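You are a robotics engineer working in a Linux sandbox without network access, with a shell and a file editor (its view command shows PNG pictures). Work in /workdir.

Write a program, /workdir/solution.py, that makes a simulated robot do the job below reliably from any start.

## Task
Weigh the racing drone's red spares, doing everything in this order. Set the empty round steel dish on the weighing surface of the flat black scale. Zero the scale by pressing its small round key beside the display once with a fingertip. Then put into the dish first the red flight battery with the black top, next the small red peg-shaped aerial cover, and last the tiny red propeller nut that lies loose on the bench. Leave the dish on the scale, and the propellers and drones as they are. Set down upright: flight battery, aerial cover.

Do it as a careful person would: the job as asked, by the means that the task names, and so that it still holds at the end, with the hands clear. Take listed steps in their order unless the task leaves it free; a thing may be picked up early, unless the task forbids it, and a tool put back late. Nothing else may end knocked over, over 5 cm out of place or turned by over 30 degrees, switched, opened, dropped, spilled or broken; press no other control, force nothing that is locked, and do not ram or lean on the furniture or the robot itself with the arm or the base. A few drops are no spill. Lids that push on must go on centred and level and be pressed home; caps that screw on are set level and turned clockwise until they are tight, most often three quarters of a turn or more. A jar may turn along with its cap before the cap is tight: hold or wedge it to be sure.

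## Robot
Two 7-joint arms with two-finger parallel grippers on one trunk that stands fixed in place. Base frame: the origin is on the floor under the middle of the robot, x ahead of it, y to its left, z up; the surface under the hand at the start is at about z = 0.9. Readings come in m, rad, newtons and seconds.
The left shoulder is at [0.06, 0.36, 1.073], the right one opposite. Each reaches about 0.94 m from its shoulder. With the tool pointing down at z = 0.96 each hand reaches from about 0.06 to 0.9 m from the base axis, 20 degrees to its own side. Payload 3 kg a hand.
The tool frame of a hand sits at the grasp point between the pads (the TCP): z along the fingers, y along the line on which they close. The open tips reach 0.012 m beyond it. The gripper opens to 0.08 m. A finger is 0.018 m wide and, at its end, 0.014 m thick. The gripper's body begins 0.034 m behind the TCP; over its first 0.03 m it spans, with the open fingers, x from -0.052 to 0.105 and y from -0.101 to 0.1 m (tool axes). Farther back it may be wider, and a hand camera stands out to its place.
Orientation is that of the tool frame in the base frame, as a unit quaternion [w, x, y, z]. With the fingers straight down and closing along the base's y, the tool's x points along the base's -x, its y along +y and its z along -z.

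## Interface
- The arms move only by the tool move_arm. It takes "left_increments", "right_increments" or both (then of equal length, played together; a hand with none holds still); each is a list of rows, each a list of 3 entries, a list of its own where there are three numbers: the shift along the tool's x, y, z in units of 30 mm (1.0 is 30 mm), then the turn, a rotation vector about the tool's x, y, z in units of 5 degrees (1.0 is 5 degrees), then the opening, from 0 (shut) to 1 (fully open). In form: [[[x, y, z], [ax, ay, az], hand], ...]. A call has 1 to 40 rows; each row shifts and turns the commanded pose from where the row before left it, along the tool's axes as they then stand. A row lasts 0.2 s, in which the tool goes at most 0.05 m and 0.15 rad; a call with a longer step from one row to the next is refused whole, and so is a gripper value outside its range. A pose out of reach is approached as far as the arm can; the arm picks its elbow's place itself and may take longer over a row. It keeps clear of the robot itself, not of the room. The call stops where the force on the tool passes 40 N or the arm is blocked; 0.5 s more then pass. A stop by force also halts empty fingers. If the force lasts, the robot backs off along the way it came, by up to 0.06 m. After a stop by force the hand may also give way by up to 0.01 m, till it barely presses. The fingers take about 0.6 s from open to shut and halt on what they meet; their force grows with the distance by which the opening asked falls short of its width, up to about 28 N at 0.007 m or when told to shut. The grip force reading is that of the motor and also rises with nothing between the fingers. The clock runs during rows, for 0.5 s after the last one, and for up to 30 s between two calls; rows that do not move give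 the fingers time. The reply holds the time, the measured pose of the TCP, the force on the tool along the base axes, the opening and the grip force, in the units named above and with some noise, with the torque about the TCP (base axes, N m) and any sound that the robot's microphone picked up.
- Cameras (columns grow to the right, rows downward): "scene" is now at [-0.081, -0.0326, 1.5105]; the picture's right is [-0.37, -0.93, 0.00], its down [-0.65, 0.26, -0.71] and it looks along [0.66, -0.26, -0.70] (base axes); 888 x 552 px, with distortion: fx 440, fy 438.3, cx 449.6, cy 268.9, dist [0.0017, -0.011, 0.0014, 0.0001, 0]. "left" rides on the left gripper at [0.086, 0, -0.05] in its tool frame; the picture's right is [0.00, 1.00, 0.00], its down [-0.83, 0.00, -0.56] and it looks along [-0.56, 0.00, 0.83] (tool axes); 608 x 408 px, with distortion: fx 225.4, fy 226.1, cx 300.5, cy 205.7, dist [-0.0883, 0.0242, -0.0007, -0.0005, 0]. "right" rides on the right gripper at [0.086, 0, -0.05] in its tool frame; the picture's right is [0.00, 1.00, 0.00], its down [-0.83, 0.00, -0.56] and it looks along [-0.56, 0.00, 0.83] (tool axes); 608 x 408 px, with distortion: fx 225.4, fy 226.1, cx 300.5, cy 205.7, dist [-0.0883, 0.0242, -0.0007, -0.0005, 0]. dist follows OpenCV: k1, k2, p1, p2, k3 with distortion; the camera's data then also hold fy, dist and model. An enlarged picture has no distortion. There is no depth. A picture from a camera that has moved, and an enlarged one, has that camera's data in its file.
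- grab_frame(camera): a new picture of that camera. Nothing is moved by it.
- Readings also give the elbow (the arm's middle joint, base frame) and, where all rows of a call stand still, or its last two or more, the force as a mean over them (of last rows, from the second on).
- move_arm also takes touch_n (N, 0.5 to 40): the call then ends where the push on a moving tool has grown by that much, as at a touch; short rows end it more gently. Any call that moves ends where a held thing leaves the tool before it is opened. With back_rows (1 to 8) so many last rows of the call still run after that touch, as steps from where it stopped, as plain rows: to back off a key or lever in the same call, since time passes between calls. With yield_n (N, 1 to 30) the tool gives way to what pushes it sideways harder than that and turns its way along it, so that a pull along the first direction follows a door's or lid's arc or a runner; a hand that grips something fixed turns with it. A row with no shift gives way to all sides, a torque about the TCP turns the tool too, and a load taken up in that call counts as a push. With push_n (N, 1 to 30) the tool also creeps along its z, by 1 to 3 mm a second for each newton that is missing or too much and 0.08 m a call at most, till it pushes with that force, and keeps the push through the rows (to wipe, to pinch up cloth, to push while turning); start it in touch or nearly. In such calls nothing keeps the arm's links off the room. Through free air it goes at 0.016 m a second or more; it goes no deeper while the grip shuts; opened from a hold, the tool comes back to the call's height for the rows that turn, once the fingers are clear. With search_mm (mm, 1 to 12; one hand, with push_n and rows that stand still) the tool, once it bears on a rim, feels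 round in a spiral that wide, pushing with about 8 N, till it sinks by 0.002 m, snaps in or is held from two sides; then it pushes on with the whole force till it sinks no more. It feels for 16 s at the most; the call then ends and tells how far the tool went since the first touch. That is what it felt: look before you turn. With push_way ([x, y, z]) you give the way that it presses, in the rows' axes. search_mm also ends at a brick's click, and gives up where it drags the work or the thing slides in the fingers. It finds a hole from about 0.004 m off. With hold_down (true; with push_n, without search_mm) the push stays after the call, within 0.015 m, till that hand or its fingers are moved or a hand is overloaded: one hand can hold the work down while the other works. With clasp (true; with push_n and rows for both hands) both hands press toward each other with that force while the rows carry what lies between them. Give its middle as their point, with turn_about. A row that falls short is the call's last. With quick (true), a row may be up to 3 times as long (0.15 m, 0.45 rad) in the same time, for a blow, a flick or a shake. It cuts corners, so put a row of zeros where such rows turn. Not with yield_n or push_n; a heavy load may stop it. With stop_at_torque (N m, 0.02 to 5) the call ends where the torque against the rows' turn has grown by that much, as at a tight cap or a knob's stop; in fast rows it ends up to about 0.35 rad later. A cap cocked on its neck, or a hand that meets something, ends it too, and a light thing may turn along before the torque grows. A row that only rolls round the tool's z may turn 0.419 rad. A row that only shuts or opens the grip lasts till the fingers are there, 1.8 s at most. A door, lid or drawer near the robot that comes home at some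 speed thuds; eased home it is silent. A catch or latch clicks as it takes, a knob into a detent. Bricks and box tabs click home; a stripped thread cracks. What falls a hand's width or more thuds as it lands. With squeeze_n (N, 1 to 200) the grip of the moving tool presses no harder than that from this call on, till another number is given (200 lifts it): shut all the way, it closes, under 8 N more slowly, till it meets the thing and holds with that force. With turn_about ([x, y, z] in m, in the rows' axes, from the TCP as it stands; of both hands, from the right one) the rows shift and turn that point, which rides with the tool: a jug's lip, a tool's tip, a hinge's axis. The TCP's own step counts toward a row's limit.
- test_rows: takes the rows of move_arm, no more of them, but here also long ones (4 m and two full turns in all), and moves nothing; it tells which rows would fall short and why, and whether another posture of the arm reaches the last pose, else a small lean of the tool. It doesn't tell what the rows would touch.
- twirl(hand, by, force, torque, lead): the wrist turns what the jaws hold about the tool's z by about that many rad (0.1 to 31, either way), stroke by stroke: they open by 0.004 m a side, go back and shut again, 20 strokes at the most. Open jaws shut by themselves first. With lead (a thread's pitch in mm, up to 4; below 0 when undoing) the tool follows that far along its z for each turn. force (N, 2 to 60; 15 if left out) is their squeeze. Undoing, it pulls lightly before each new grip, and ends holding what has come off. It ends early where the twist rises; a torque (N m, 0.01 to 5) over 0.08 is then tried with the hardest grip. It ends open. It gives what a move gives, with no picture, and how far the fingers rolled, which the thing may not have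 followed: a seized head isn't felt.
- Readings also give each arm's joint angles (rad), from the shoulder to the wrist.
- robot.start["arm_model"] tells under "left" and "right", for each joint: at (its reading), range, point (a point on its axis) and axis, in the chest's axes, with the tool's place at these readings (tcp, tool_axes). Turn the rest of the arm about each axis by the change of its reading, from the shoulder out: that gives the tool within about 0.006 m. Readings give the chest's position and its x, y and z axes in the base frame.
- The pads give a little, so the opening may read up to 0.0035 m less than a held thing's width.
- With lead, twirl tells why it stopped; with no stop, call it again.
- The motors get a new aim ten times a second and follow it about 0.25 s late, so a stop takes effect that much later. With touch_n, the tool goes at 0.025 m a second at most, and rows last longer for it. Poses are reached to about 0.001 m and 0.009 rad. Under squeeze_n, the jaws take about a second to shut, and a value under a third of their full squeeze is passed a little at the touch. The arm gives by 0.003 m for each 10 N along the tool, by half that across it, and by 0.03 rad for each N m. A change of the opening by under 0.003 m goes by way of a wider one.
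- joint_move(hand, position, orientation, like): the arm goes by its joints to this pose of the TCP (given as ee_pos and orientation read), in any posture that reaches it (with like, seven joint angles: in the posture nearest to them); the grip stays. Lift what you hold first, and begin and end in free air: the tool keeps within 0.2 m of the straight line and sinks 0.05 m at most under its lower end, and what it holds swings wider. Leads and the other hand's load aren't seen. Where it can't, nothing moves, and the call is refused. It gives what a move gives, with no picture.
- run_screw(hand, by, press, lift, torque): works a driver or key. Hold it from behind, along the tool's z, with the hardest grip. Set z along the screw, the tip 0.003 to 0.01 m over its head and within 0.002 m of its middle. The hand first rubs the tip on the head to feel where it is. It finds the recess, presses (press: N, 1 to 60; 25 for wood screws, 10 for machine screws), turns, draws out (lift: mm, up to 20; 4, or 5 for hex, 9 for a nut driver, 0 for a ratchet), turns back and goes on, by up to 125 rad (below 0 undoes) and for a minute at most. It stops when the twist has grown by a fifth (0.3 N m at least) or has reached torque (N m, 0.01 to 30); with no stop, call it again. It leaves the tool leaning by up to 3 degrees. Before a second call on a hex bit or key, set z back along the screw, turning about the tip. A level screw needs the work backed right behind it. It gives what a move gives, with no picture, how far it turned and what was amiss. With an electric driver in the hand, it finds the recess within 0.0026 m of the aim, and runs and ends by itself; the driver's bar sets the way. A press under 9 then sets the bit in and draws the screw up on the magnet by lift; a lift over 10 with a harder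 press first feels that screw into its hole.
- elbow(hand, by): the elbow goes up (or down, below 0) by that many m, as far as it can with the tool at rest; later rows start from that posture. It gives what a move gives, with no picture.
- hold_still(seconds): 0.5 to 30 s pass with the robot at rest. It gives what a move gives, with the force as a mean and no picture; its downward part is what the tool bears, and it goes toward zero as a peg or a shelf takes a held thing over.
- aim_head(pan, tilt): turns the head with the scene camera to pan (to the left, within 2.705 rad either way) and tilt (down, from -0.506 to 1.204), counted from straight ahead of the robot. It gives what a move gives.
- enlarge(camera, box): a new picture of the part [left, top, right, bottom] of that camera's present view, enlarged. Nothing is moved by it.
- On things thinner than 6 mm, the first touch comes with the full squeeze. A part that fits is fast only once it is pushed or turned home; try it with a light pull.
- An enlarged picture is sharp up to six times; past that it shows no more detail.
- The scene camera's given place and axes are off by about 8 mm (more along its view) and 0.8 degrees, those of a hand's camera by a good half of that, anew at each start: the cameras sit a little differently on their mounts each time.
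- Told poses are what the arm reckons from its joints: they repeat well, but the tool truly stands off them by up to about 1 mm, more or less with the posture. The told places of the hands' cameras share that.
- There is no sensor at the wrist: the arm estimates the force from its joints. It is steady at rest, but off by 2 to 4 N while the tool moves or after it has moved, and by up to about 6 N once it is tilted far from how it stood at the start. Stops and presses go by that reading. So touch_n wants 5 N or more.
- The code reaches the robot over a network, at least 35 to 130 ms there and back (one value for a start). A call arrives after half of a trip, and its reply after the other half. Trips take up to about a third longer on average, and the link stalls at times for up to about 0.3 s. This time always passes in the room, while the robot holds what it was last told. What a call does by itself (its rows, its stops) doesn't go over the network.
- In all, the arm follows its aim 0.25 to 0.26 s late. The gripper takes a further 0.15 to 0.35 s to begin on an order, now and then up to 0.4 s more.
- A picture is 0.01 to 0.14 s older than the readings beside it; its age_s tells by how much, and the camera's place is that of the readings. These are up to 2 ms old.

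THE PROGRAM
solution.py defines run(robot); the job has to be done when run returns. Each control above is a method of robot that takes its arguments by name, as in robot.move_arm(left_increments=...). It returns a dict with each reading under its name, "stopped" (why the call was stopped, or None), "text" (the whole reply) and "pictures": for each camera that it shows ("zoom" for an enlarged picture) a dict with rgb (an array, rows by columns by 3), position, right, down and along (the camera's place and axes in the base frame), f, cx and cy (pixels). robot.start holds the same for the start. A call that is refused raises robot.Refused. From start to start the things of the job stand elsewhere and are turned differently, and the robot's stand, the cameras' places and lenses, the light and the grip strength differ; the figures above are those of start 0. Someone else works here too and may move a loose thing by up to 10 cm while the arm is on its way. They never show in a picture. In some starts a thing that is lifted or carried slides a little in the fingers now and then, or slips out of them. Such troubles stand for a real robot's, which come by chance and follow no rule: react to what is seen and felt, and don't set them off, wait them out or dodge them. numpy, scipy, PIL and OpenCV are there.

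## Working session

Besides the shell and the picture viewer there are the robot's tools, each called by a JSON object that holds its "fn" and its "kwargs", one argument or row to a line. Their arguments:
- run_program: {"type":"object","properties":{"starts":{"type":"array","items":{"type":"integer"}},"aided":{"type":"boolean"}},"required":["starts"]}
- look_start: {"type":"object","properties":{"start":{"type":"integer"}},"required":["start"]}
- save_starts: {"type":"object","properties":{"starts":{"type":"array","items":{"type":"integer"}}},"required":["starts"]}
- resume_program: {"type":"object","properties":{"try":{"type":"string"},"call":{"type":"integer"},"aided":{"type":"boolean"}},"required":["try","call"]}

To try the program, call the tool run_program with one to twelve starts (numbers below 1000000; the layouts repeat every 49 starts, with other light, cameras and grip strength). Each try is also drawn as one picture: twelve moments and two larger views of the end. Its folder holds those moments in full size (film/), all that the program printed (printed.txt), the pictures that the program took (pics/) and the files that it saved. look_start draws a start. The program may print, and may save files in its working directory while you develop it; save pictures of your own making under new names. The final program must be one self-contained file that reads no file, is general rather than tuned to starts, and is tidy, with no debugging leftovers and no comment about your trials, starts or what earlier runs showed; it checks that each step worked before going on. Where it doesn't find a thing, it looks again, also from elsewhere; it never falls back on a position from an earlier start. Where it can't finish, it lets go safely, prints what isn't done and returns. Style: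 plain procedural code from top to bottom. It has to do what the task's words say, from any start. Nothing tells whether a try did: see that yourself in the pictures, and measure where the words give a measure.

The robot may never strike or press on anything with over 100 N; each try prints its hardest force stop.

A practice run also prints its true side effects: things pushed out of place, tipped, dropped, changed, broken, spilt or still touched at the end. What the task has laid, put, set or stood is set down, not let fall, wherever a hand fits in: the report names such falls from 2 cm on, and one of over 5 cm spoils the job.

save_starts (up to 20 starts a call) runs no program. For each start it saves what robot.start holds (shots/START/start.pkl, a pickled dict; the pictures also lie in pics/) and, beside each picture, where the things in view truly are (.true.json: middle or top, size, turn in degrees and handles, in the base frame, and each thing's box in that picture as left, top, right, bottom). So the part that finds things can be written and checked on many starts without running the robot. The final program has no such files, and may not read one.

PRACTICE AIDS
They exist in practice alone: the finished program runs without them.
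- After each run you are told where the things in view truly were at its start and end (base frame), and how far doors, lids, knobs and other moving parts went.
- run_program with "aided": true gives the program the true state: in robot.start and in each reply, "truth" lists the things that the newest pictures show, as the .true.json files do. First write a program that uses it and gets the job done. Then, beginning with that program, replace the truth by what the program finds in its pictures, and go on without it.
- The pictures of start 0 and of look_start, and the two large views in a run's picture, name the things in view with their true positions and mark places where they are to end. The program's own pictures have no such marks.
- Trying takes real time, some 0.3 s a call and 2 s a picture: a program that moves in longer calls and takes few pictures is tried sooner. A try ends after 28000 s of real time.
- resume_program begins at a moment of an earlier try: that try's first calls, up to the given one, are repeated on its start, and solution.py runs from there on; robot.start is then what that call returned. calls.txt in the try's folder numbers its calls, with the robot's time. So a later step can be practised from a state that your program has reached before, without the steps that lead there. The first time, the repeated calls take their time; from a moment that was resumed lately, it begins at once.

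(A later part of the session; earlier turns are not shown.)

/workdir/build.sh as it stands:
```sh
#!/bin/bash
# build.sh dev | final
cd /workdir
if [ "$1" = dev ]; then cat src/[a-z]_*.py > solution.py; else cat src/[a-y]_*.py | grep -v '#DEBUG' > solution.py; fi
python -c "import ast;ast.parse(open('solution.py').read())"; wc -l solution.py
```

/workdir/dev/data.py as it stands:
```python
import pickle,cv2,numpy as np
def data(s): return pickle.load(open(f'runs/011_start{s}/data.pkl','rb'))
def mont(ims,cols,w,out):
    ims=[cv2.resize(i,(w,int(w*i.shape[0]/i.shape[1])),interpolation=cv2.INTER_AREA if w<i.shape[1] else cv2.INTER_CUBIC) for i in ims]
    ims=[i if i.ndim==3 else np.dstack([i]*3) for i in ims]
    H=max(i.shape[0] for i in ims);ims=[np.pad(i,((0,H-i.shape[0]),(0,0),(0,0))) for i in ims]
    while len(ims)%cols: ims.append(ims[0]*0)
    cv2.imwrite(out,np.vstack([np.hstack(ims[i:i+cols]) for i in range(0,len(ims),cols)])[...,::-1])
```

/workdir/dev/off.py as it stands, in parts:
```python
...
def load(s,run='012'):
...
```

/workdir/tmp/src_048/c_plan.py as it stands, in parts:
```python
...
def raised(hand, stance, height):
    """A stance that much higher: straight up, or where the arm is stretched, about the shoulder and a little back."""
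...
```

{"fn": "run_program", "kwargs": {
  "starts": [79,82,1000,1001,1002,1003,1004,1005,1006,1007]
}}

```text
start 79: the program ran to its end; ended at 355 s after 226 calls; force stops 0; side effects: none; picture: runs/048_start79/film.png
truly, at the start (base frame, m): steel parts dish middle [0.313, -0.206, 0.921], turned -98.0 degrees; kitchen scale pan top [0.332, 0.06, 0.918], turned 90.0 degrees; kitchen scale tare button middle [0.424, 0.109, 0.919], slid to -0.0 (shut 0.0, open 0.002); flight battery middle [0.554, -0.181, 0.939], turned -86.0 degrees; dish top [0.313, -0.206, 0.914], turned -98.0 degrees; aerial cover middle [0.827, 0.024, 0.914], turned -90.0 degrees; propeller nut middle [0.377, -0.076, 0.903], turned -90.0 degrees; propeller nut middle [0.655, 0.302, 1.07], turned -90.0 degrees; second research drone front right motor middle [0.655, 0.302, 1.052], turned to -0.0 degrees (shut 0.0, open 360.0); propeller nut middle [0.418, 0.2, 1.072], turned -91.0 degrees; research drone rear right motor middle [0.418, 0.2, 1.054], turned to -0.0 degrees (shut 0.0, open 360.0); propeller nut middle [0.545, 0.418, 1.072], turned -91.0 degrees; propeller nut middle [0.499, -0.325, 0.993], turned -90.0 degrees; research drone rear left motor middle [0.545, 0.418, 1.054], turned to 0.0 degrees (shut 0.0, open 360.0); large clockwise propeller middle [0.517, -0.333, 0.986], turned -22.0 degrees; medium anticlockwise propeller middle [0.682, 0.134, 0.904], turned -68.0 degrees
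truly, at the end (base frame, m): steel parts dish middle [0.333, 0.06, 0.939], turned -45.0 degrees; kitchen scale pan top [0.332, 0.06, 0.918], turned 90.0 degrees; kitchen scale tare button middle [0.424, 0.109, 0.919], slid to -0.0 (shut 0.0, open 0.002); flight battery middle [0.313, 0.083, 0.971], turned -41.0 degrees; dish top [0.333, 0.06, 0.932], turned -45.0 degrees; aerial cover middle [0.372, 0.061, 0.946], turned 110.0 degrees; propeller nut middle [0.314, 0.028, 0.935], turned -101.0 degrees; propeller nut middle [0.382, 0.511, 1.072], turned -91.0 degrees; research drone front left motor middle [0.382, 0.511, 1.054], turned to -0.0 degrees (shut 0.0, open 360.0); propeller nut middle [0.545, 0.418, 1.072], turned -91.0 degrees; research drone rear left motor middle [0.545, 0.418, 1.054], turned to 0.0 degrees (shut 0.0, open 360.0); usb plug middle [0.298, 0.452, 1.019], turned -123.0 degrees; research drone middle [0.398, 0.355, 1.032], turned -91.0 degrees; usb cable middle [0.317, 0.473, 1.004]; usb plug middle [0.276, 0.436, 1.017], turned -122.0 degrees; usb plug middle [0.262, 0.42, 1.016], turned -123.0 degrees
truly, parts that move: kitchen scale tare button slides from 0 (shut) to 2 (open) mm: -0 at the start, -0 to 1.5 on the way, -0 at the end; second research drone front right motor turns from 0 (shut) to 360 (open) degrees: -0 at the start, -0 to -0 on the way, -0 at the end; research drone rear right motor turns from 0 (shut) to 360 (open) degrees: -0 at the start, -0 to -0 on the way, -0 at the end; research drone rear left motor turns from 0 (shut) to 360 (open) degrees: 0 at the start, 0 to 0 on the way, 0 at the end; survey drone front left motor turns from 0 (shut) to 360 (open) degrees: 0 at the start, 0 to 0 on the way, 0 at the end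; research drone front left motor turns from 0 (shut) to 360 (open) degrees: -0 at the start, -0 to -0 on the way, -0 at the end; research drone front right motor turns from 0 (shut) to 360 (open) degrees: -0 at the start, -0 to -0 on the way, -0 at the end; far racing drone front left motor turns from 0 (shut) to 360 (open) degrees: -0 at the start, -0 to -0 on the way, -0 at the end

start 82: the program ran to its end; ended at 324 s after 214 calls; force stops 0; side effects: none; picture: runs/048_start82/film.png
truly, at the start (base frame, m): steel parts dish middle [0.37, -0.22, 0.921], turned -90.0 degrees; kitchen scale pan top [0.332, 0.06, 0.918], turned 90.0 degrees; kitchen scale tare button middle [0.424, 0.109, 0.919], slid to -0.0 (shut 0.0, open 0.002); flight battery middle [0.544, -0.242, 0.939], turned -86.0 degrees; dish top [0.37, -0.22, 0.914], turned -90.0 degrees; aerial cover middle [0.827, 0.024, 0.914], turned -90.0 degrees; propeller nut middle [0.377, -0.076, 0.903], turned -90.0 degrees; propeller nut middle [0.655, 0.302, 1.07], turned -90.0 degrees; second research drone front right motor middle [0.655, 0.302, 1.052], turned to -0.0 degrees (shut 0.0, open 360.0); propeller nut middle [0.42, 0.2, 1.072], turned -91.0 degrees; research drone rear right motor middle [0.42, 0.2, 1.054], turned to 0.0 degrees (shut 0.0, open 360.0); propeller nut middle [0.688, 0.021, 0.936], turned -90.0 degrees; medium anticlockwise propeller middle [0.682, 0.134, 0.904], turned -68.0 degrees; propeller nut middle [0.499, -0.325, 0.993], turned -90.0 degrees; medium anticlockwise propeller middle [0.583, 0.064, 0.904], turned -105.0 degrees; far racing drone front left motor middle [0.688, 0.021, 0.919], turned to -0.0 degrees (shut 0.0, open 360.0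)
truly, at the end (base frame, m): steel parts dish middle [0.334, 0.061, 0.939], turned -57.0 degrees; kitchen scale pan top [0.332, 0.06, 0.918], turned 90.0 degrees; kitchen scale tare button middle [0.424, 0.109, 0.919], slid to -0.0 (shut 0.0, open 0.002); flight battery middle [0.315, 0.084, 0.971], turned -42.0 degrees; dish top [0.334, 0.061, 0.932], turned -57.0 degrees; aerial cover middle [0.371, 0.051, 0.946], turned 170.0 degrees; propeller nut middle [0.335, 0.025, 0.935], turned -105.0 degrees; propeller nut middle [0.382, 0.511, 1.072], turned -91.0 degrees; research drone front left motor middle [0.382, 0.511, 1.054], turned to 0.0 degrees (shut 0.0, open 360.0); propeller nut middle [0.546, 0.419, 1.072], turned -91.0 degrees; research drone rear left motor middle [0.546, 0.419, 1.054], turned to -0.0 degrees (shut 0.0, open 360.0); usb plug middle [0.299, 0.452, 1.019], turned -123.0 degrees; research drone middle [0.399, 0.356, 1.032], turned -91.0 degrees; usb cable middle [0.317, 0.473, 1.004]; usb plug middle [0.276, 0.436, 1.017], turned -122.0 degrees; propeller nut middle [0.25, 0.283, 1.072], turned -91.0 degrees
truly, parts that move: kitchen scale tare button slides from 0 (shut) to 2 (open) mm: -0 at the start, -0 to 1.5 on the way, -0 at the end; second research drone front right motor turns from 0 (shut) to 360 (open) degrees: -0 at the start, -0 to -0 on the way, -0 at the end; research drone rear right motor turns from 0 (shut) to 360 (open) degrees: 0 at the start, 0 to 0 on the way, 0 at the end; far racing drone front left motor turns from 0 (shut) to 360 (open) degrees: -0 at the start, -0 to -0 on the way, -0 at the end; survey drone front left motor turns from 0 (shut) to 360 (open) degrees: 0 at the start, 0 to 0 on the way, 0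 at the end; research drone rear left motor turns from 0 (shut) to 360 (open) degrees: -0 at the start, -0 to -0 on the way, -0 at the end; far racing drone rear right motor turns from 0 (shut) to 360 (open) degrees: -0 at the start, -0 to -0 on the way, -0 at the end; research drone front left motor turns from 0 (shut) to 360 (open) degrees: 0 at the start, 0 to 0 on the way, 0 at the end

start 1000: the program ran to its end; ended at 348 s after 220 calls; force stops 0; side effects: none; picture: runs/048_start1000/film.png
truly, at the start (base frame, m): steel parts dish middle [0.42, -0.22, 0.921], turned -90.0 degrees; kitchen scale pan top [0.382, 0.06, 0.918], turned 90.0 degrees; kitchen scale tare button middle [0.474, 0.109, 0.919], slid to -0.0 (shut 0.0, open 0.002); flight battery middle [0.611, -0.212, 0.939], turned 4.0 degrees; dish top [0.42, -0.22, 0.914], turned -90.0 degrees; aerial cover middle [0.877, 0.024, 0.914], turned -90.0 degrees; propeller nut middle [0.427, -0.076, 0.903], turned -90.0 degrees; propeller nut middle [0.471, 0.202, 1.072], turned -90.0 degrees; research drone rear right motor middle [0.471, 0.202, 1.054], turned to -0.0 degrees (shut 0.0, open 360.0); propeller nut middle [0.705, 0.302, 1.07], turned -90.0 degrees; second research drone front right motor middle [0.705, 0.302, 1.052], turned to -0.0 degrees (shut 0.0, open 360.0); propeller nut middle [0.549, -0.325, 0.993], turned -90.0 degrees; large clockwise propeller middle [0.567, -0.333, 0.986], turned -22.0 degrees; survey drone front left motor middle [0.549, -0.325, 0.976], turned to 0.0 degrees (shut 0.0, open 360.0); propeller nut middle [0.595, 0.422, 1.072], turned -90.0 degrees; propeller nut middle [0.339, -0.342, 0.993], turned -90.0 degrees
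truly, at the end (base frame, m): steel parts dish middle [0.383, 0.061, 0.939], turned -56.0 degrees; kitchen scale pan top [0.382, 0.06, 0.918], turned 90.0 degrees; kitchen scale tare button middle [0.474, 0.109, 0.919], slid to -0.0 (shut 0.0, open 0.002); flight battery middle [0.353, 0.08, 0.971], turned 43.0 degrees; dish top [0.383, 0.061, 0.932], turned -56.0 degrees; aerial cover middle [0.415, 0.045, 0.946], turned 41.0 degrees; propeller nut middle [0.382, 0.025, 0.935], turned -70.0 degrees; propeller nut middle [0.43, 0.512, 1.072], turned -90.0 degrees; research drone front left motor middle [0.43, 0.512, 1.054], turned to -0.0 degrees (shut 0.0, open 360.0); propeller nut middle [0.595, 0.422, 1.072], turned -90.0 degrees; usb plug middle [0.348, 0.452, 1.019], turned -122.0 degrees; usb plug middle [0.325, 0.436, 1.017], turned -122.0 degrees; research drone rear left motor middle [0.595, 0.422, 1.054], turned to -0.0 degrees (shut 0.0, open 360.0); propeller nut middle [0.3, 0.283, 1.072], turned -90.0 degrees; usb plug middle [0.312, 0.419, 1.016], turned -122.0 degrees; research drone middle [0.448, 0.357, 1.032], turned -90.0 degrees
truly, parts that move: kitchen scale tare button slides from 0 (shut) to 2 (open) mm: -0 at the start, -0 to 1.5 on the way, -0 at the end; research drone rear right motor turns from 0 (shut) to 360 (open) degrees: -0 at the start, -0 to -0 on the way, -0 at the end; second research drone front right motor turns from 0 (shut) to 360 (open) degrees: -0 at the start, -0 to -0 on the way, -0 at the end; survey drone front left motor turns from 0 (shut) to 360 (open) degrees: 0 at the start, 0 to 0 on the way, 0 at the end; research drone front left motor turns from 0 (shut) to 360 (open) degrees: -0 at the start, -0 to -0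 on the way, -0 at the end; survey drone front right motor turns from 0 (shut) to 360 (open) degrees: 0 at the start, 0 to 0 on the way, 0 at the end; research drone rear left motor turns from 0 (shut) to 360 (open) degrees: -0 at the start, -0 to -0 on the way, -0 at the end; research drone front right motor turns from 0 (shut) to 360 (open) degrees: -0 at the start, -0 to -0 on the way, -0 at the end

start 1001: the program ran to its end; ended at 382 s after 252 calls; force stops 0; side effects: none; picture: runs/048_start1001/film.png
truly, at the start (base frame, m): steel parts dish middle [0.37, -0.22, 0.921], turned -90.0 degrees; kitchen scale pan top [0.332, 0.06, 0.918], turned 90.0 degrees; kitchen scale tare button middle [0.424, 0.109, 0.919], slid to -0.0 (shut 0.0, open 0.002); flight battery middle [0.492, -0.248, 0.939], turned -154.0 degrees; dish top [0.37, -0.22, 0.914], turned -90.0 degrees; aerial cover middle [0.827, 0.024, 0.914], turned -90.0 degrees; propeller nut middle [0.377, -0.076, 0.903], turned -90.0 degrees; propeller nut middle [0.415, 0.196, 1.072], turned -92.0 degrees; research drone rear right motor middle [0.415, 0.196, 1.054], turned to 0.0 degrees (shut 0.0, open 360.0); propeller nut middle [0.655, 0.302, 1.07], turned -90.0 degrees; second research drone front right motor middle [0.655, 0.302, 1.052], turned to -0.0 degrees (shut 0.0, open 360.0); propeller nut middle [0.499, -0.325, 0.993], turned -90.0 degrees; large clockwise propeller middle [0.517, -0.333, 0.986], turned -22.0 degrees; survey drone front left motor middle [0.499, -0.325, 0.976], turned to 0.0 degrees (shut 0.0, open 360.0); propeller nut middle [0.813, -0.208, 0.936], turned -90.0 degrees; sensor frame middle [0.715, -0.593, 0.953], turned -90.0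 degrees
truly, at the end (base frame, m): steel parts dish middle [0.334, 0.063, 0.939], turned -59.0 degrees; kitchen scale pan top [0.332, 0.06, 0.918], turned 90.0 degrees; kitchen scale tare button middle [0.424, 0.109, 0.919], slid to -0.0 (shut 0.0, open 0.002); flight battery middle [0.312, 0.083, 0.971], turned -119.0 degrees; dish top [0.334, 0.063, 0.932], turned -59.0 degrees; aerial cover middle [0.366, 0.054, 0.946], turned 81.0 degrees; propeller nut middle [0.32, 0.024, 0.935], turned -90.0 degrees; propeller nut middle [0.385, 0.508, 1.072], turned -92.0 degrees; research drone front left motor middle [0.385, 0.508, 1.054], turned to -0.0 degrees (shut 0.0, open 360.0); propeller nut middle [0.546, 0.412, 1.072], turned -92.0 degrees; research drone rear left motor middle [0.546, 0.412, 1.054], turned to 0.0 degrees (shut 0.0, open 360.0); usb plug middle [0.3, 0.451, 1.019], turned -124.0 degrees; usb cable middle [0.319, 0.472, 1.004]; research drone middle [0.398, 0.353, 1.032], turned -92.0 degrees; usb plug middle [0.277, 0.436, 1.017], turned -124.0 degrees; usb plug middle [0.263, 0.42, 1.016], turned -124.0 degrees
truly, parts that move: kitchen scale tare button slides from 0 (shut) to 2 (open) mm: -0 at the start, -0 to 1.5 on the way, -0 at the end; research drone rear right motor turns from 0 (shut) to 360 (open) degrees: 0 at the start, 0 to 0 on the way, 0 at the end; second research drone front right motor turns from 0 (shut) to 360 (open) degrees: -0 at the start, -0 to -0 on the way, -0 at the end; survey drone front left motor turns from 0 (shut) to 360 (open) degrees: 0 at the start, 0 to 0 on the way, 0 at the end; research drone rear left motor turns from 0 (shut) to 360 (open) degrees: 0 at the start, 0 to 0 on the way, 0 at the end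; far racing drone rear right motor turns from 0 (shut) to 360 (open) degrees: -0 at the start, -0 to -0 on the way, -0 at the end; research drone front right motor turns from 0 (shut) to 360 (open) degrees: 0 at the start, 0 to 0 on the way, 0 at the end; research drone front left motor turns from 0 (shut) to 360 (open) degrees: -0 at the start, -0 to -0 on the way, -0 at the end

start 1002: the program ran to its end; ended at 408 s after 264 calls; force stops 0; side effects: none; picture: runs/048_start1002/film.png
truly, at the start (base frame, m): steel parts dish middle [0.42, -0.22, 0.921], turned -90.0 degrees; kitchen scale pan top [0.382, 0.06, 0.918], turned 90.0 degrees; kitchen scale tare button middle [0.474, 0.109, 0.919], slid to -0.0 (shut 0.0, open 0.002); flight battery middle [0.584, -0.185, 0.939], turned -25.0 degrees; dish top [0.42, -0.22, 0.914], turned -90.0 degrees; aerial cover middle [0.877, 0.024, 0.914], turned -90.0 degrees; propeller nut middle [0.427, -0.076, 0.903], turned -90.0 degrees; propeller nut middle [0.471, 0.202, 1.072], turned -90.0 degrees; propeller nut middle [0.705, 0.302, 1.07], turned -90.0 degrees; research drone rear right motor middle [0.471, 0.202, 1.054], turned to -0.0 degrees (shut 0.0, open 360.0); propeller nut middle [0.549, -0.325, 0.993], turned -90.0 degrees; second research drone front right motor middle [0.705, 0.302, 1.052], turned to -0.0 degrees (shut 0.0, open 360.0); large clockwise propeller middle [0.567, -0.333, 0.986], turned -22.0 degrees; survey drone front left motor middle [0.549, -0.325, 0.976], turned to 0.0 degrees (shut 0.0, open 360.0); propeller nut middle [0.339, -0.342, 0.993], turned -90.0 degrees; large anticlockwise propeller middle [0.322, -0.353, 0.986], turned -150.0 degrees
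truly, at the end (base frame, m): steel parts dish middle [0.385, 0.06, 0.939], turned -43.0 degrees; kitchen scale pan top [0.382, 0.06, 0.918], turned 90.0 degrees; kitchen scale tare button middle [0.474, 0.109, 0.919], slid to -0.0 (shut 0.0, open 0.002); flight battery middle [0.361, 0.085, 0.971], turned 12.0 degrees; dish top [0.385, 0.06, 0.932], turned -43.0 degrees; aerial cover middle [0.423, 0.061, 0.946], turned 71.0 degrees; propeller nut middle [0.386, 0.023, 0.935], turned -81.0 degrees; propeller nut middle [0.43, 0.512, 1.072], turned -90.0 degrees; research drone front left motor middle [0.43, 0.512, 1.054], turned to -0.0 degrees (shut 0.0, open 360.0); usb plug middle [0.348, 0.452, 1.019], turned -122.0 degrees; research drone rear left motor middle [0.595, 0.422, 1.054], turned to -0.0 degrees (shut 0.0, open 360.0); usb plug middle [0.325, 0.436, 1.017], turned -122.0 degrees; propeller nut middle [0.3, 0.283, 1.072], turned -90.0 degrees; usb plug middle [0.312, 0.419, 1.016], turned -122.0 degrees; research drone middle [0.448, 0.357, 1.032], turned -90.0 degrees; research drone front right motor middle [0.3, 0.283, 1.054], turned to -0.0 degrees (shut 0.0, open 360.0)
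truly, parts that move: kitchen scale tare button slides from 0 (shut) to 2 (open) mm: -0 at the start, -0 to 1.4 on the way, -0 at the end; research drone rear right motor turns from 0 (shut) to 360 (open) degrees: -0 at the start, -0 to -0 on the way, -0 at the end; second research drone front right motor turns from 0 (shut) to 360 (open) degrees: -0 at the start, -0 to -0 on the way, -0 at the end; survey drone front left motor turns from 0 (shut) to 360 (open) degrees: 0 at the start, 0 to 0 on the way, 0 at the end; research drone front left motor turns from 0 (shut) to 360 (open) degrees: -0 at the start, -0 to -0 on the way, -0 at the end; survey drone front right motor turns from 0 (shut) to 360 (open) degrees: 0 at the start, 0 to 0 on the way, 0 at the end; research drone rear left motor turns from 0 (shut) to 360 (open) degrees: -0 at the start, -0 to -0 on the way, -0 at the end; research drone front right motor turns from 0 (shut) to 360 (open) degrees: -0 at the start, -0 to -0 on the way, -0 at the end

start 1003: the program ran to its end; ended at 337 s after 213 calls; force stops 0; side effects: none; picture: runs/048_start1003/film.png
truly, at the start (base frame, m): steel parts dish middle [0.37, -0.27, 0.921], turned -90.0 degrees; kitchen scale pan top [0.332, 0.01, 0.918], turned 90.0 degrees; kitchen scale tare button middle [0.424, 0.059, 0.919], slid to -0.0 (shut 0.0, open 0.002); flight battery middle [0.495, -0.242, 0.939], turned 168.0 degrees; dish top [0.37, -0.27, 0.914], turned -90.0 degrees; aerial cover middle [0.827, -0.026, 0.914], turned -90.0 degrees; propeller nut middle [0.377, -0.126, 0.903], turned -90.0 degrees; propeller nut middle [0.421, 0.152, 1.072], turned -90.0 degrees; propeller nut middle [0.499, -0.375, 0.993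], turned -90.0 degrees; research drone rear right motor middle [0.421, 0.152, 1.054], turned to -0.0 degrees (shut 0.0, open 360.0); large clockwise propeller middle [0.517, -0.383, 0.986], turned -22.0 degrees; survey drone front left motor middle [0.499, -0.375, 0.976], turned to 0.0 degrees (shut 0.0, open 360.0); propeller nut middle [0.813, -0.258, 0.936], turned -90.0 degrees; propeller nut middle [0.637, -0.209, 0.936], turned -90.0 degrees; propeller nut middle [0.655, 0.252, 1.07], turned -90.0 degrees; far racing drone rear right motor middle [0.813, -0.258, 0.919], turned to -0.0 degrees (shut 0.0, open 360.0)
truly, at the end (base frame, m): steel parts dish middle [0.336, 0.012, 0.939], turned -49.0 degrees; kitchen scale pan top [0.332, 0.01, 0.918], turned 90.0 degrees; kitchen scale tare button middle [0.424, 0.059, 0.919], slid to -0.0 (shut 0.0, open 0.002); flight battery middle [0.319, 0.032, 0.971], turned -150.0 degrees; dish top [0.336, 0.012, 0.932], turned -49.0 degrees; aerial cover middle [0.371, 0.026, 0.946], turned 131.0 degrees; propeller nut middle [0.329, -0.023, 0.935], turned -90.0 degrees; propeller nut middle [0.38, 0.462, 1.072], turned -90.0 degrees; research drone front left motor middle [0.38, 0.462, 1.054], turned to -0.0 degrees (shut 0.0, open 360.0); propeller nut middle [0.545, 0.372, 1.072], turned -90.0 degrees; research drone rear left motor middle [0.545, 0.372, 1.054], turned to 0.0 degrees (shut 0.0, open 360.0); usb plug middle [0.298, 0.402, 1.019], turned -122.0 degrees; usb cable middle [0.316, 0.423, 1.004]; usb plug middle [0.275, 0.386, 1.017], turned -122.0 degrees; propeller nut middle [0.499, -0.375, 0.993], turned -90.0 degrees; research drone middle [0.398, 0.307, 1.032], turned -90.0 degrees
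truly, parts that move: kitchen scale tare button slides from 0 (shut) to 2 (open) mm: -0 at the start, -0 to 1.5 on the way, -0 at the end; research drone rear right motor turns from 0 (shut) to 360 (open) degrees: -0 at the start, -0 to -0 on the way, -0 at the end; survey drone front left motor turns from 0 (shut) to 360 (open) degrees: 0 at the start, 0 to 0 on the way, 0 at the end; far racing drone rear right motor turns from 0 (shut) to 360 (open) degrees: -0 at the start, -0 to -0 on the way, -0 at the end; far racing drone front right motor turns from 0 (shut) to 360 (open) degrees: -0 at the start, -0 to -0 on the way, -0 at the end; research drone rear left motor turns from 0 (shut) to 360 (open) degrees: 0 at the start, 0 to 0 on the way, 0 at the end; research drone front left motor turns from 0 (shut) to 360 (open) degrees: -0 at the start, -0 to -0 on the way, -0 at the end; research drone front right motor turns from 0 (shut) to 360 (open) degrees: -0 at the start, -0 to -0 on the way, -0 at the end

start 1004: the simulator could not run this start; take another

start 1005: the program ran to its end; ended at 238 s after 204 calls; force stops 0; side effects: none; picture: runs/048_start1005/film.png
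truly, at the start (base frame, m): steel parts dish middle [0.47, -0.22, 0.921], turned -90.0 degrees; kitchen scale pan top [0.432, 0.06, 0.918], turned 90.0 degrees; kitchen scale tare button middle [0.524, 0.109, 0.919], slid to -0.0 (shut 0.0, open 0.002); flight battery middle [0.647, -0.245, 0.939], turned -5.0 degrees; dish top [0.47, -0.22, 0.914], turned -90.0 degrees; aerial cover middle [0.927, 0.024, 0.914], turned -90.0 degrees; propeller nut middle [0.477, -0.076, 0.903], turned -90.0 degrees; propeller nut middle [0.521, 0.202, 1.072], turned -90.0 degrees; research drone rear right motor middle [0.521, 0.202, 1.054], turned to -0.0 degrees (shut 0.0, open 360.0); propeller nut middle [0.389, -0.342, 0.993], turned -90.0 degrees; large anticlockwise propeller middle [0.372, -0.353, 0.986], turned -150.0 degrees; survey drone front right motor middle [0.389, -0.342, 0.976], turned to 0.0 degrees (shut 0.0, open 360.0); propeller nut middle [0.599, -0.325, 0.993], turned -90.0 degrees; large clockwise propeller middle [0.617, -0.333, 0.986], turned -22.0 degrees; survey drone middle [0.511, -0.478, 1.004], turned -90.0 degrees; survey drone front left motor middle [0.599, -0.325, 0.976], turned to 0.0 degrees (shut 0.0, open 360.0)
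truly, at the end (base frame, m): steel parts dish middle [0.47, -0.22, 0.921], turned -90.0 degrees; kitchen scale pan top [0.432, 0.06, 0.918], turned 90.0 degrees; kitchen scale tare button middle [0.524, 0.109, 0.919], slid to -0.0 (shut 0.0, open 0.002); flight battery middle [0.647, -0.245, 0.939], turned -5.0 degrees; dish top [0.47, -0.22, 0.914], turned -90.0 degrees; aerial cover middle [0.948, 0.017, 0.914], turned -70.0 degrees; propeller nut middle [0.477, -0.076, 0.903], turned -90.0 degrees; propeller nut middle [0.483, 0.514, 1.072], turned -91.0 degrees; research drone front left motor middle [0.483, 0.514, 1.054], turned to 0.0 degrees (shut 0.0, open 360.0); usb plug middle [0.399, 0.456, 1.019], turned -123.0 degrees; propeller nut middle [0.348, 0.288, 1.072], turned -72.0 degrees; usb plug middle [0.376, 0.44, 1.017], turned -123.0 degrees; usb plug middle [0.363, 0.424, 1.016], turned -123.0 degrees; research drone front right motor middle [0.348, 0.288, 1.054], turned to 19.1 degrees (shut 0.0, open 360.0); usb cable middle [0.337, 0.401, 1.006]; usb cable middle [0.36, 0.464, 0.997]
truly, parts that move: kitchen scale tare button slides from 0 (shut) to 2 (open) mm: -0 at the start, -0 to -0 on the way, -0 at the end; research drone rear right motor turns from 0 (shut) to 360 (open) degrees: -0 at the start, -0 to -0 on the way, -0 at the end; survey drone front right motor turns from 0 (shut) to 360 (open) degrees: 0 at the start, 0 to 0 on the way, 0 at the end; survey drone front left motor turns from 0 (shut) to 360 (open) degrees: 0 at the start, 0 to 0 on the way, 0 at the end; research drone front right motor turns from 0 (shut) to 360 (open) degrees: -0 at the start, -0 to 19.1 on the way, 19.1 at the end; research drone rear left motor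 turns from 0 (shut) to 360 (open) degrees: -0 at the start, -0 to -0 on the way, -0 at the end; research drone front left motor turns from 0 (shut) to 360 (open) degrees: -0 at the start, -0 to -0 on the way, 0 at the end; second research drone front right motor turns from 0 (shut) to 360 (open) degrees: -0 at the start, -0 to -0 on the way, -0 at the end
The cover slipped from the fingers.
Stopped because the cover is out of reach. Not done: dish onto the scale, zeroing, battery into the dish, cover into the dish, nut into the dish.

start 1006: the program ran to its end; ended at 330 s after 217 calls; force stops 0; side effects: none; picture: runs/048_start1006/film.png
truly, at the start (base frame, m): steel parts dish middle [0.42, -0.22, 0.921], turned -90.0 degrees; kitchen scale pan top [0.382, 0.06, 0.918], turned 90.0 degrees; kitchen scale tare button middle [0.474, 0.109, 0.919], slid to -0.0 (shut 0.0, open 0.002); flight battery middle [0.577, -0.176, 0.939], turned 155.0 degrees; dish top [0.42, -0.22, 0.914], turned -90.0 degrees; aerial cover middle [0.877, 0.024, 0.914], turned -90.0 degrees; propeller nut middle [0.427, -0.076, 0.903], turned -90.0 degrees; propeller nut middle [0.549, -0.325, 0.993], turned -90.0 degrees; large clockwise propeller middle [0.567, -0.333, 0.986], turned -22.0 degrees; survey drone front left motor middle [0.549, -0.325, 0.976], turned to 0.0 degrees (shut 0.0, open 360.0); propeller nut middle [0.471, 0.202, 1.072], turned -90.0 degrees; research drone rear right motor middle [0.471, 0.202, 1.054], turned to -0.0 degrees (shut 0.0, open 360.0); survey drone middle [0.461, -0.478, 1.004], turned -90.0 degrees; propeller nut middle [0.339, -0.342, 0.993], turned -90.0 degrees; large anticlockwise propeller middle [0.322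, -0.353, 0.986], turned -150.0 degrees; survey drone front right motor middle [0.339, -0.342, 0.976], turned to 0.0 degrees (shut 0.0, open 360.0)
truly, at the end (base frame, m): steel parts dish middle [0.385, 0.067, 0.939], turned -50.0 degrees; kitchen scale pan top [0.382, 0.06, 0.918], turned 90.0 degrees; kitchen scale tare button middle [0.474, 0.109, 0.919], slid to -0.0 (shut 0.0, open 0.002); flight battery middle [0.364, 0.087, 0.971], turned -170.0 degrees; dish top [0.385, 0.067, 0.932], turned -50.0 degrees; aerial cover middle [0.422, 0.058, 0.946], turned 64.0 degrees; propeller nut middle [0.386, 0.03, 0.935], turned -81.0 degrees; propeller nut middle [0.43, 0.512, 1.072], turned -90.0 degrees; research drone front left motor middle [0.43, 0.512, 1.054], turned to -0.0 degrees (shut 0.0, open 360.0); propeller nut middle [0.595, 0.422, 1.072], turned -90.0 degrees; usb plug middle [0.348, 0.452, 1.019], turned -122.0 degrees; research drone rear left motor middle [0.595, 0.422, 1.054], turned to -0.0 degrees (shut 0.0, open 360.0); usb plug middle [0.325, 0.436, 1.017], turned -122.0 degrees; propeller nut middle [0.3, 0.283, 1.072], turned -90.0 degrees; usb plug middle [0.312, 0.419, 1.016], turned -122.0 degrees; research drone middle [0.448, 0.357, 1.032], turned -90.0 degrees
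truly, parts that move: kitchen scale tare button slides from 0 (shut) to 2 (open) mm: -0 at the start, -0 to 1.4 on the way, -0 at the end; survey drone front left motor turns from 0 (shut) to 360 (open) degrees: 0 at the start, 0 to 0 on the way, 0 at the end; research drone rear right motor turns from 0 (shut) to 360 (open) degrees: -0 at the start, -0 to -0 on the way, -0 at the end; survey drone front right motor turns from 0 (shut) to 360 (open) degrees: 0 at the start, 0 to 0 on the way, 0 at the end; research drone rear left motor turns from 0 (shut) to 360 (open) degrees: -0 at the start, -0 to -0 on the way, -0 at the end; research drone front right motor turns from 0 (shut) to 360 (open) degrees: -0 at the start, -0 to -0 on the way, -0 at the end; research drone front left motor turns from 0 (shut) to 360 (open) degrees: -0 at the start, -0 to -0 on the way, -0 at the end; second research drone front right motor turns from 0 (shut) to 360 (open) degrees: -0 at the start, -0 to -0 on the way, -0 at the end

start 1007: the program ran to its end; ended at 376 s after 244 calls; force stops 0; side effects: none; picture: runs/048_start1007/film.png
truly, at the start (base frame, m): steel parts dish middle [0.42, -0.22, 0.921], turned -90.0 degrees; kitchen scale pan top [0.382, 0.06, 0.918], turned 90.0 degrees; kitchen scale tare button middle [0.474, 0.109, 0.919], slid to -0.0 (shut 0.0, open 0.002); flight battery middle [0.584, -0.256, 0.939], turned 42.0 degrees; dish top [0.42, -0.22, 0.914], turned -90.0 degrees; aerial cover middle [0.877, 0.024, 0.914], turned -90.0 degrees; propeller nut middle [0.427, -0.076, 0.903], turned -90.0 degrees; propeller nut middle [0.705, 0.302, 1.07], turned -90.0 degrees; propeller nut middle [0.471, 0.202, 1.072],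 turned -90.0 degrees; second research drone front right motor middle [0.705, 0.302, 1.052], turned to -0.0 degrees (shut 0.0, open 360.0); research drone rear right motor middle [0.471, 0.202, 1.054], turned to -0.0 degrees (shut 0.0, open 360.0); propeller nut middle [0.549, -0.325, 0.993], turned -90.0 degrees; medium anticlockwise propeller middle [0.633, 0.064, 0.904], turned -105.0 degrees; propeller nut middle [0.738, 0.02, 0.936], turned -90.0 degrees; large clockwise propeller middle [0.567, -0.333, 0.986], turned -22.0 degrees; medium anticlockwise propeller middle [0.732, 0.134, 0.904], turned -68.0 degrees
truly, at the end (base frame, m): steel parts dish middle [0.382, 0.064, 0.939], turned -56.0 degrees; kitchen scale pan top [0.382, 0.06, 0.918], turned 90.0 degrees; kitchen scale tare button middle [0.474, 0.109, 0.919], slid to -0.0 (shut 0.0, open 0.002); flight battery middle [0.355, 0.086, 0.971], turned 93.0 degrees; dish top [0.382, 0.064, 0.932], turned -56.0 degrees; aerial cover middle [0.417, 0.067, 0.946], turned 70.0 degrees; propeller nut middle [0.381, 0.028, 0.935], turned -80.0 degrees; propeller nut middle [0.43, 0.512, 1.072], turned -90.0 degrees; research drone front left motor middle [0.43, 0.512, 1.054], turned to -0.0 degrees (shut 0.0, open 360.0); usb plug middle [0.348, 0.452, 1.019], turned -122.0 degrees; research drone rear left motor middle [0.595, 0.422, 1.054], turned to -0.0 degrees (shut 0.0, open 360.0); usb plug middle [0.325, 0.436, 1.017], turned -122.0 degrees; propeller nut middle [0.3, 0.283, 1.072], turned -90.0 degrees; usb plug middle [0.312, 0.419, 1.016], turned -122.0 degrees; research drone middle [0.448, 0.357, 1.032], turned -90.0 degrees; research drone front right motor middle [0.3, 0.283, 1.054], turned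 to -0.0 degrees (shut 0.0, open 360.0)
truly, parts that move: kitchen scale tare button slides from 0 (shut) to 2 (open) mm: -0 at the start, -0 to 1.5 on the way, -0 at the end; second research drone front right motor turns from 0 (shut) to 360 (open) degrees: -0 at the start, -0 to -0 on the way, -0 at the end; research drone rear right motor turns from 0 (shut) to 360 (open) degrees: -0 at the start, -0 to -0 on the way, -0 at the end; research drone front left motor turns from 0 (shut) to 360 (open) degrees: -0 at the start, -0 to -0 on the way, -0 at the end; survey drone front left motor turns from 0 (shut) to 360 (open) degrees: 0 at the start, 0 to 0 on the way, 0 at the end; research drone rear left motor turns from 0 (shut) to 360 (open) degrees: -0 at the start, -0 to -0 on the way, -0 at the end; research drone front right motor turns from 0 (shut) to 360 (open) degrees: -0 at the start, -0 to -0 on the way, -0 at the end; far racing drone front left motor turns from 0 (shut) to 360 (open) degrees: -0 at the start, -0 to -0 on the way, -0 at the end
```

```bash
cd /workdir && ls runs/048_start1005 runs/048_start1005/pics | head -90 | tr '\n' ' '; echo; sed -n 100,160p runs/048_start1005/calls.txt | cut -c1-200
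```

```text
runs/048_start1005: calls.txt film film.png pics printed.txt solution.py  runs/048_start1005/pics: 000_left.json 000_left.png 000_right.json 000_right.png 000_scene.json 000_scene.png 005_scene.json 005_scene.png 006_zoom.json 006_zoom.png 009_left.json 009_left.png 013_left.json 013_left.png 016_left.json 016_left.png 019_left.json 019_left.png 023_left.json 023_left.png 026_left.json 026_left.png 030_left.json 030_left.png 033_left.json 033_left.png 036_left.json 036_left.png 040_left.json 040_left.png 043_left.json 043_left.png 047_left.json 047_left.png 050_left.json 050_left.png 054_left.json 054_left.png 059_right.json 059_right.png 063_right.json 063_right.png 066_right.json 066_right.png 069_right.json 069_right.png 073_right.json 073_right.png 076_right.json 076_right.png 080_right.json 080_right.png 083_right.json 083_right.png 086_right.json 086_right.png 090_right.json 090_right.png 093_right.json 093_right.png 097_right.json 097_right.png 100_right.json 100_right.png 103_right.json 103_right.png 107_right.json 107_right.png 110_right.json 110_right.png 114_right.json 114_right.png 117_right.json 117_right.png 140_left.json 140_left.png 148_left.json 148_left.png 171_left.json 171_left.png 175_left.json 
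100 91.6 s move_arm
101 92.7 s hold_still
102 92.7 s grab_frame
103 98.3 s move_arm
104 129.6 s move_arm
105 130.8 s joint_move
106 132.1 s joint_move
107 133.2 s joint_move
108 134.5 s joint_move
109 136.4 s joint_move
110 137.7 s joint_move
111 138.8 s joint_move
112 140.0 s joint_move
113 141.2 s joint_move
114 142.1 s joint_move
115 143.1 s joint_move
116 144.7 s joint_move
117 145.6 s joint_move
118 146.4 s joint_move
119 147.3 s joint_move
120 148.3 s hold_still
121 148.4 s grab_frame
122 149.3 s joint_move
123 150.1 s joint_move
124 150.8 s joint_move
125 151.6 s joint_move
126 152.4 s joint_move
127 153.5 s hold_still
128 153.5 s grab_frame
129 154.4 s joint_move
130 155.2 s joint_move
131 156.0 s joint_move
132 158.2 s move_arm
133 159.0 s joint_move
134 161.7 s joint_move
135 163.3 s hold_still
136 164.7 s move_arm
137 165.8 s joint_move
138 166.7 s joint_move
139 167.6 s joint_move
140 168.8 s joint_move
141 169.7 s joint_move
142 171.2 s joint_move
143 172.1 s joint_move
144 173.2 s joint_move
145 174.5 s joint_move
146 175.9 s move_arm
147 177.0 s move_arm
148 178.1 s hold_still
149 178.2 s grab_frame
150 180.4 s move_arm
151 181.4 s hold_still
152 181.5 s grab_frame
153 182.8 s move_arm
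154 183.8 s hold_still
155 183.9 s grab_frame
156 183.9 s enlarge
157 186.5 s move_arm
158 187.5 s joint_move
159 188.7 s joint_move
160 189.8 s joint_move
```

View /workdir/runs/048_start1005/film.png

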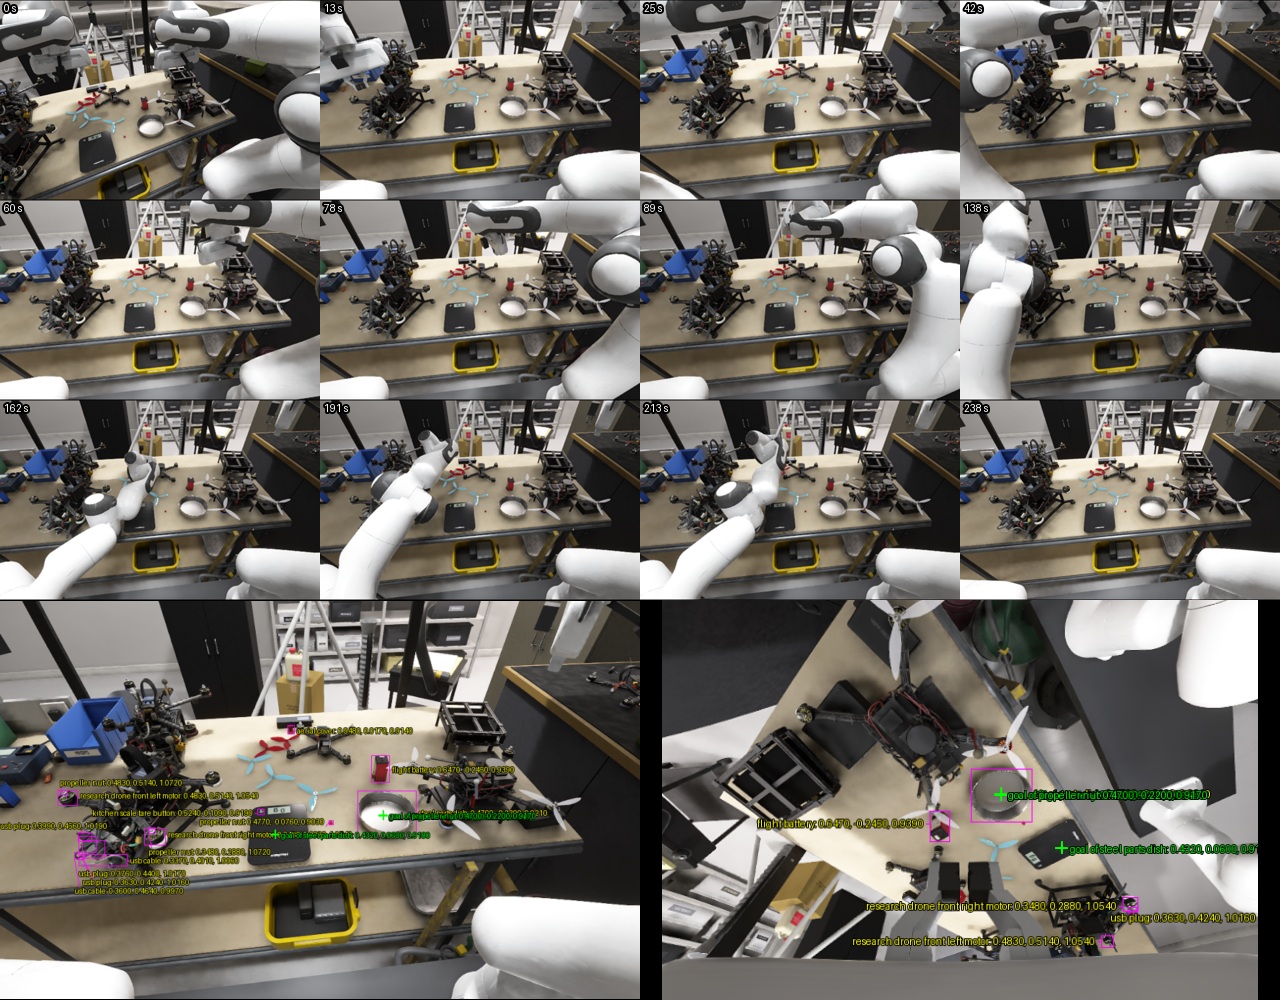

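```bash
cd /workdir && cat > dev/m31.py <<'EOF'
from off import *
import json
for f in ('140','148'):
    j=json.load(open(f'runs/048_start1005/pics/{f}_left.json'))
    A=np.column_stack([j['right'],j['down'],j['along']]);R=A@np.array([[0,1,0],[-.829,0,-.559],[-.559,0,.829]]);p=np.array(j['position'])-R@[.086,0,-.05]
    print(np.round(p,4).tolist(),Rotation.from_matrix(R@np.diag([-1.,1,-1])).as_euler('ZXY',degrees=True))
    st=raised('left',(p,Rotation.from_matrix(R).as_matrix(),84.),-.082 if f=='140' else -.032);print('  ->',np.round(st[0],4).tolist())
EOF
python dev/m31.py; ./build.sh dev; grep -B8 -A3 "left the tool" runs/0[2-4]*/log.txt | grep -A12 "put on_bench" | grep -E "put on_bench|left the tool" | sed -E 's/ +/ /g' | cut -c1-150 | head -20
```

```text
[0.9182, 0.0256, 1.0073] [165.954   3.71   57.541]
  -> [0.9177, 0.0258, 0.9242]
[0.9191, 0.0251, 0.9566] [166.183   3.387  54.283]
  -> [0.9181, 0.0255, 0.9241]
1679 solution.py
runs/030_start15/log.txt- 162 put on_bench
runs/030_start15/log.txt: 173 #140 j l [0.9323, 0.1194, 0.9835] y-132 l19 b48 s67 sw67 q4 0.93 gap 0.0 F [-2.1, -0.4, -0.5] stopped (left hand): the h
runs/036_start15/log.txt- 161 put on_bench
runs/036_start15/log.txt: 170 #139 j l [0.8782, 0.1286, 0.9522] y-153 l32 b14 s51 sw46 q4 1.19 gap 0.0118 F [-1.8, 0.2, -1.3] stopped (left hand): the
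runs/038_start15/log.txt- 164 put on_bench
runs/038_start15/log.txt: 172 #139 j l [0.932, 0.1332, 0.9813] y-174 l47 b14 s66 sw66 q 0.8,1.4,-1.2,0.9 gap 0.0 F [-2.0, 1.8, -0.2] stopped (left han
runs/038_start43/log.txt- 256 put on_bench
runs/038_start43/log.txt: 269 #182 m l [0.5724, -0.128, 0.9637] y173 l45 b7 s0 sw25 q 1.5,0.6,-0.8,2.0 gap 0.0 F [0.2, 0.9, 0.3] stopped in row 23 (le
runs/038_start43/log.txt- 307 put on_bench
runs/038_start43/log.txt: 314 #204 m l [0.5357, -0.1259, 0.9406] y69 l33 b-1 s0 sw18 q 1.2,0.6,-0.6,1.8 gap 0.0011 F [1.5, -0.2, -0.3] stopped in row 
```

{"fn": "run_program", "kwargs": {
  "starts": [1005],
  "aided": true
}}

```text
start 1005: the program ran to its end; ended at 483 s after 334 calls; force stops 0; side effects: none; picture: runs/049_start1005/film.png
truly, at the start (base frame, m): steel parts dish middle [0.47, -0.22, 0.921], turned -90.0 degrees; kitchen scale pan top [0.432, 0.06, 0.918], turned 90.0 degrees; kitchen scale tare button middle [0.524, 0.109, 0.919], slid to -0.0 (shut 0.0, open 0.002); flight battery middle [0.647, -0.245, 0.939], turned -5.0 degrees; dish top [0.47, -0.22, 0.914], turned -90.0 degrees; aerial cover middle [0.927, 0.024, 0.914], turned -90.0 degrees; propeller nut middle [0.477, -0.076, 0.903], turned -90.0 degrees; propeller nut middle [0.521, 0.202, 1.072], turned -90.0 degrees; research drone rear right motor middle [0.521, 0.202, 1.054], turned to -0.0 degrees (shut 0.0, open 360.0); propeller nut middle [0.389, -0.342, 0.993], turned -90.0 degrees; large anticlockwise propeller middle [0.372, -0.353, 0.986], turned -150.0 degrees; survey drone front right motor middle [0.389, -0.342, 0.976], turned to 0.0 degrees (shut 0.0, open 360.0); propeller nut middle [0.599, -0.325, 0.993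], turned -90.0 degrees; large clockwise propeller middle [0.617, -0.333, 0.986], turned -22.0 degrees; survey drone middle [0.511, -0.478, 1.004], turned -90.0 degrees; survey drone front left motor middle [0.599, -0.325, 0.976], turned to 0.0 degrees (shut 0.0, open 360.0)
truly, at the end (base frame, m): steel parts dish middle [0.433, 0.063, 0.939], turned -54.0 degrees; kitchen scale pan top [0.432, 0.06, 0.918], turned 90.0 degrees; kitchen scale tare button middle [0.524, 0.109, 0.919], slid to -0.0 (shut 0.0, open 0.002); flight battery middle [0.406, 0.086, 0.971], turned 40.0 degrees; dish top [0.433, 0.063, 0.932], turned -54.0 degrees; aerial cover middle [0.458, 0.037, 0.946], turned 41.0 degrees; propeller nut middle [0.423, 0.026, 0.935], turned -91.0 degrees; propeller nut middle [0.48, 0.512, 1.072], turned -90.0 degrees; research drone front left motor middle [0.48, 0.512, 1.054], turned to -0.0 degrees (shut 0.0, open 360.0); usb plug middle [0.398, 0.452, 1.019], turned -122.0 degrees; propeller nut middle [0.35, 0.283, 1.072], turned -90.0 degrees; usb plug middle [0.375, 0.436, 1.017], turned -122.0 degrees; usb plug middle [0.362, 0.419, 1.016], turned -122.0 degrees; research drone front right motor middle [0.35, 0.283, 1.054], turned to -0.0 degrees (shut 0.0, open 360.0); usb cable middle [0.359, 0.459, 0.997]; usb cable middle [0.337, 0.395, 1.006]
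truly, parts that move: kitchen scale tare button slides from 0 (shut) to 2 (open) mm: -0 at the start, -0 to 1.4 on the way, -0 at the end; research drone rear right motor turns from 0 (shut) to 360 (open) degrees: -0 at the start, -0 to -0 on the way, -0 at the end; survey drone front right motor turns from 0 (shut) to 360 (open) degrees: 0 at the start, 0 to 0 on the way, 0 at the end; survey drone front left motor turns from 0 (shut) to 360 (open) degrees: 0 at the start, 0 to 0 on the way, 0 at the end; research drone front right motor turns from 0 (shut) to 360 (open) degrees: -0 at the start, -0 to -0 on the way, -0 at the end; research drone rear left motor turns from 0 (shut) to 360 (open) degrees: -0 at the start, -0 to -0 on the way, -0 at the end; research drone front left motor turns from 0 (shut) to 360 (open) degrees: -0 at the start, -0 to -0 on the way, -0 at the end; second research drone front right motor turns from 0 (shut) to 360 (open) degrees: -0 at the start, -0 to -0 on the way, -0 at the end
The nut slipped from the fingers.
```

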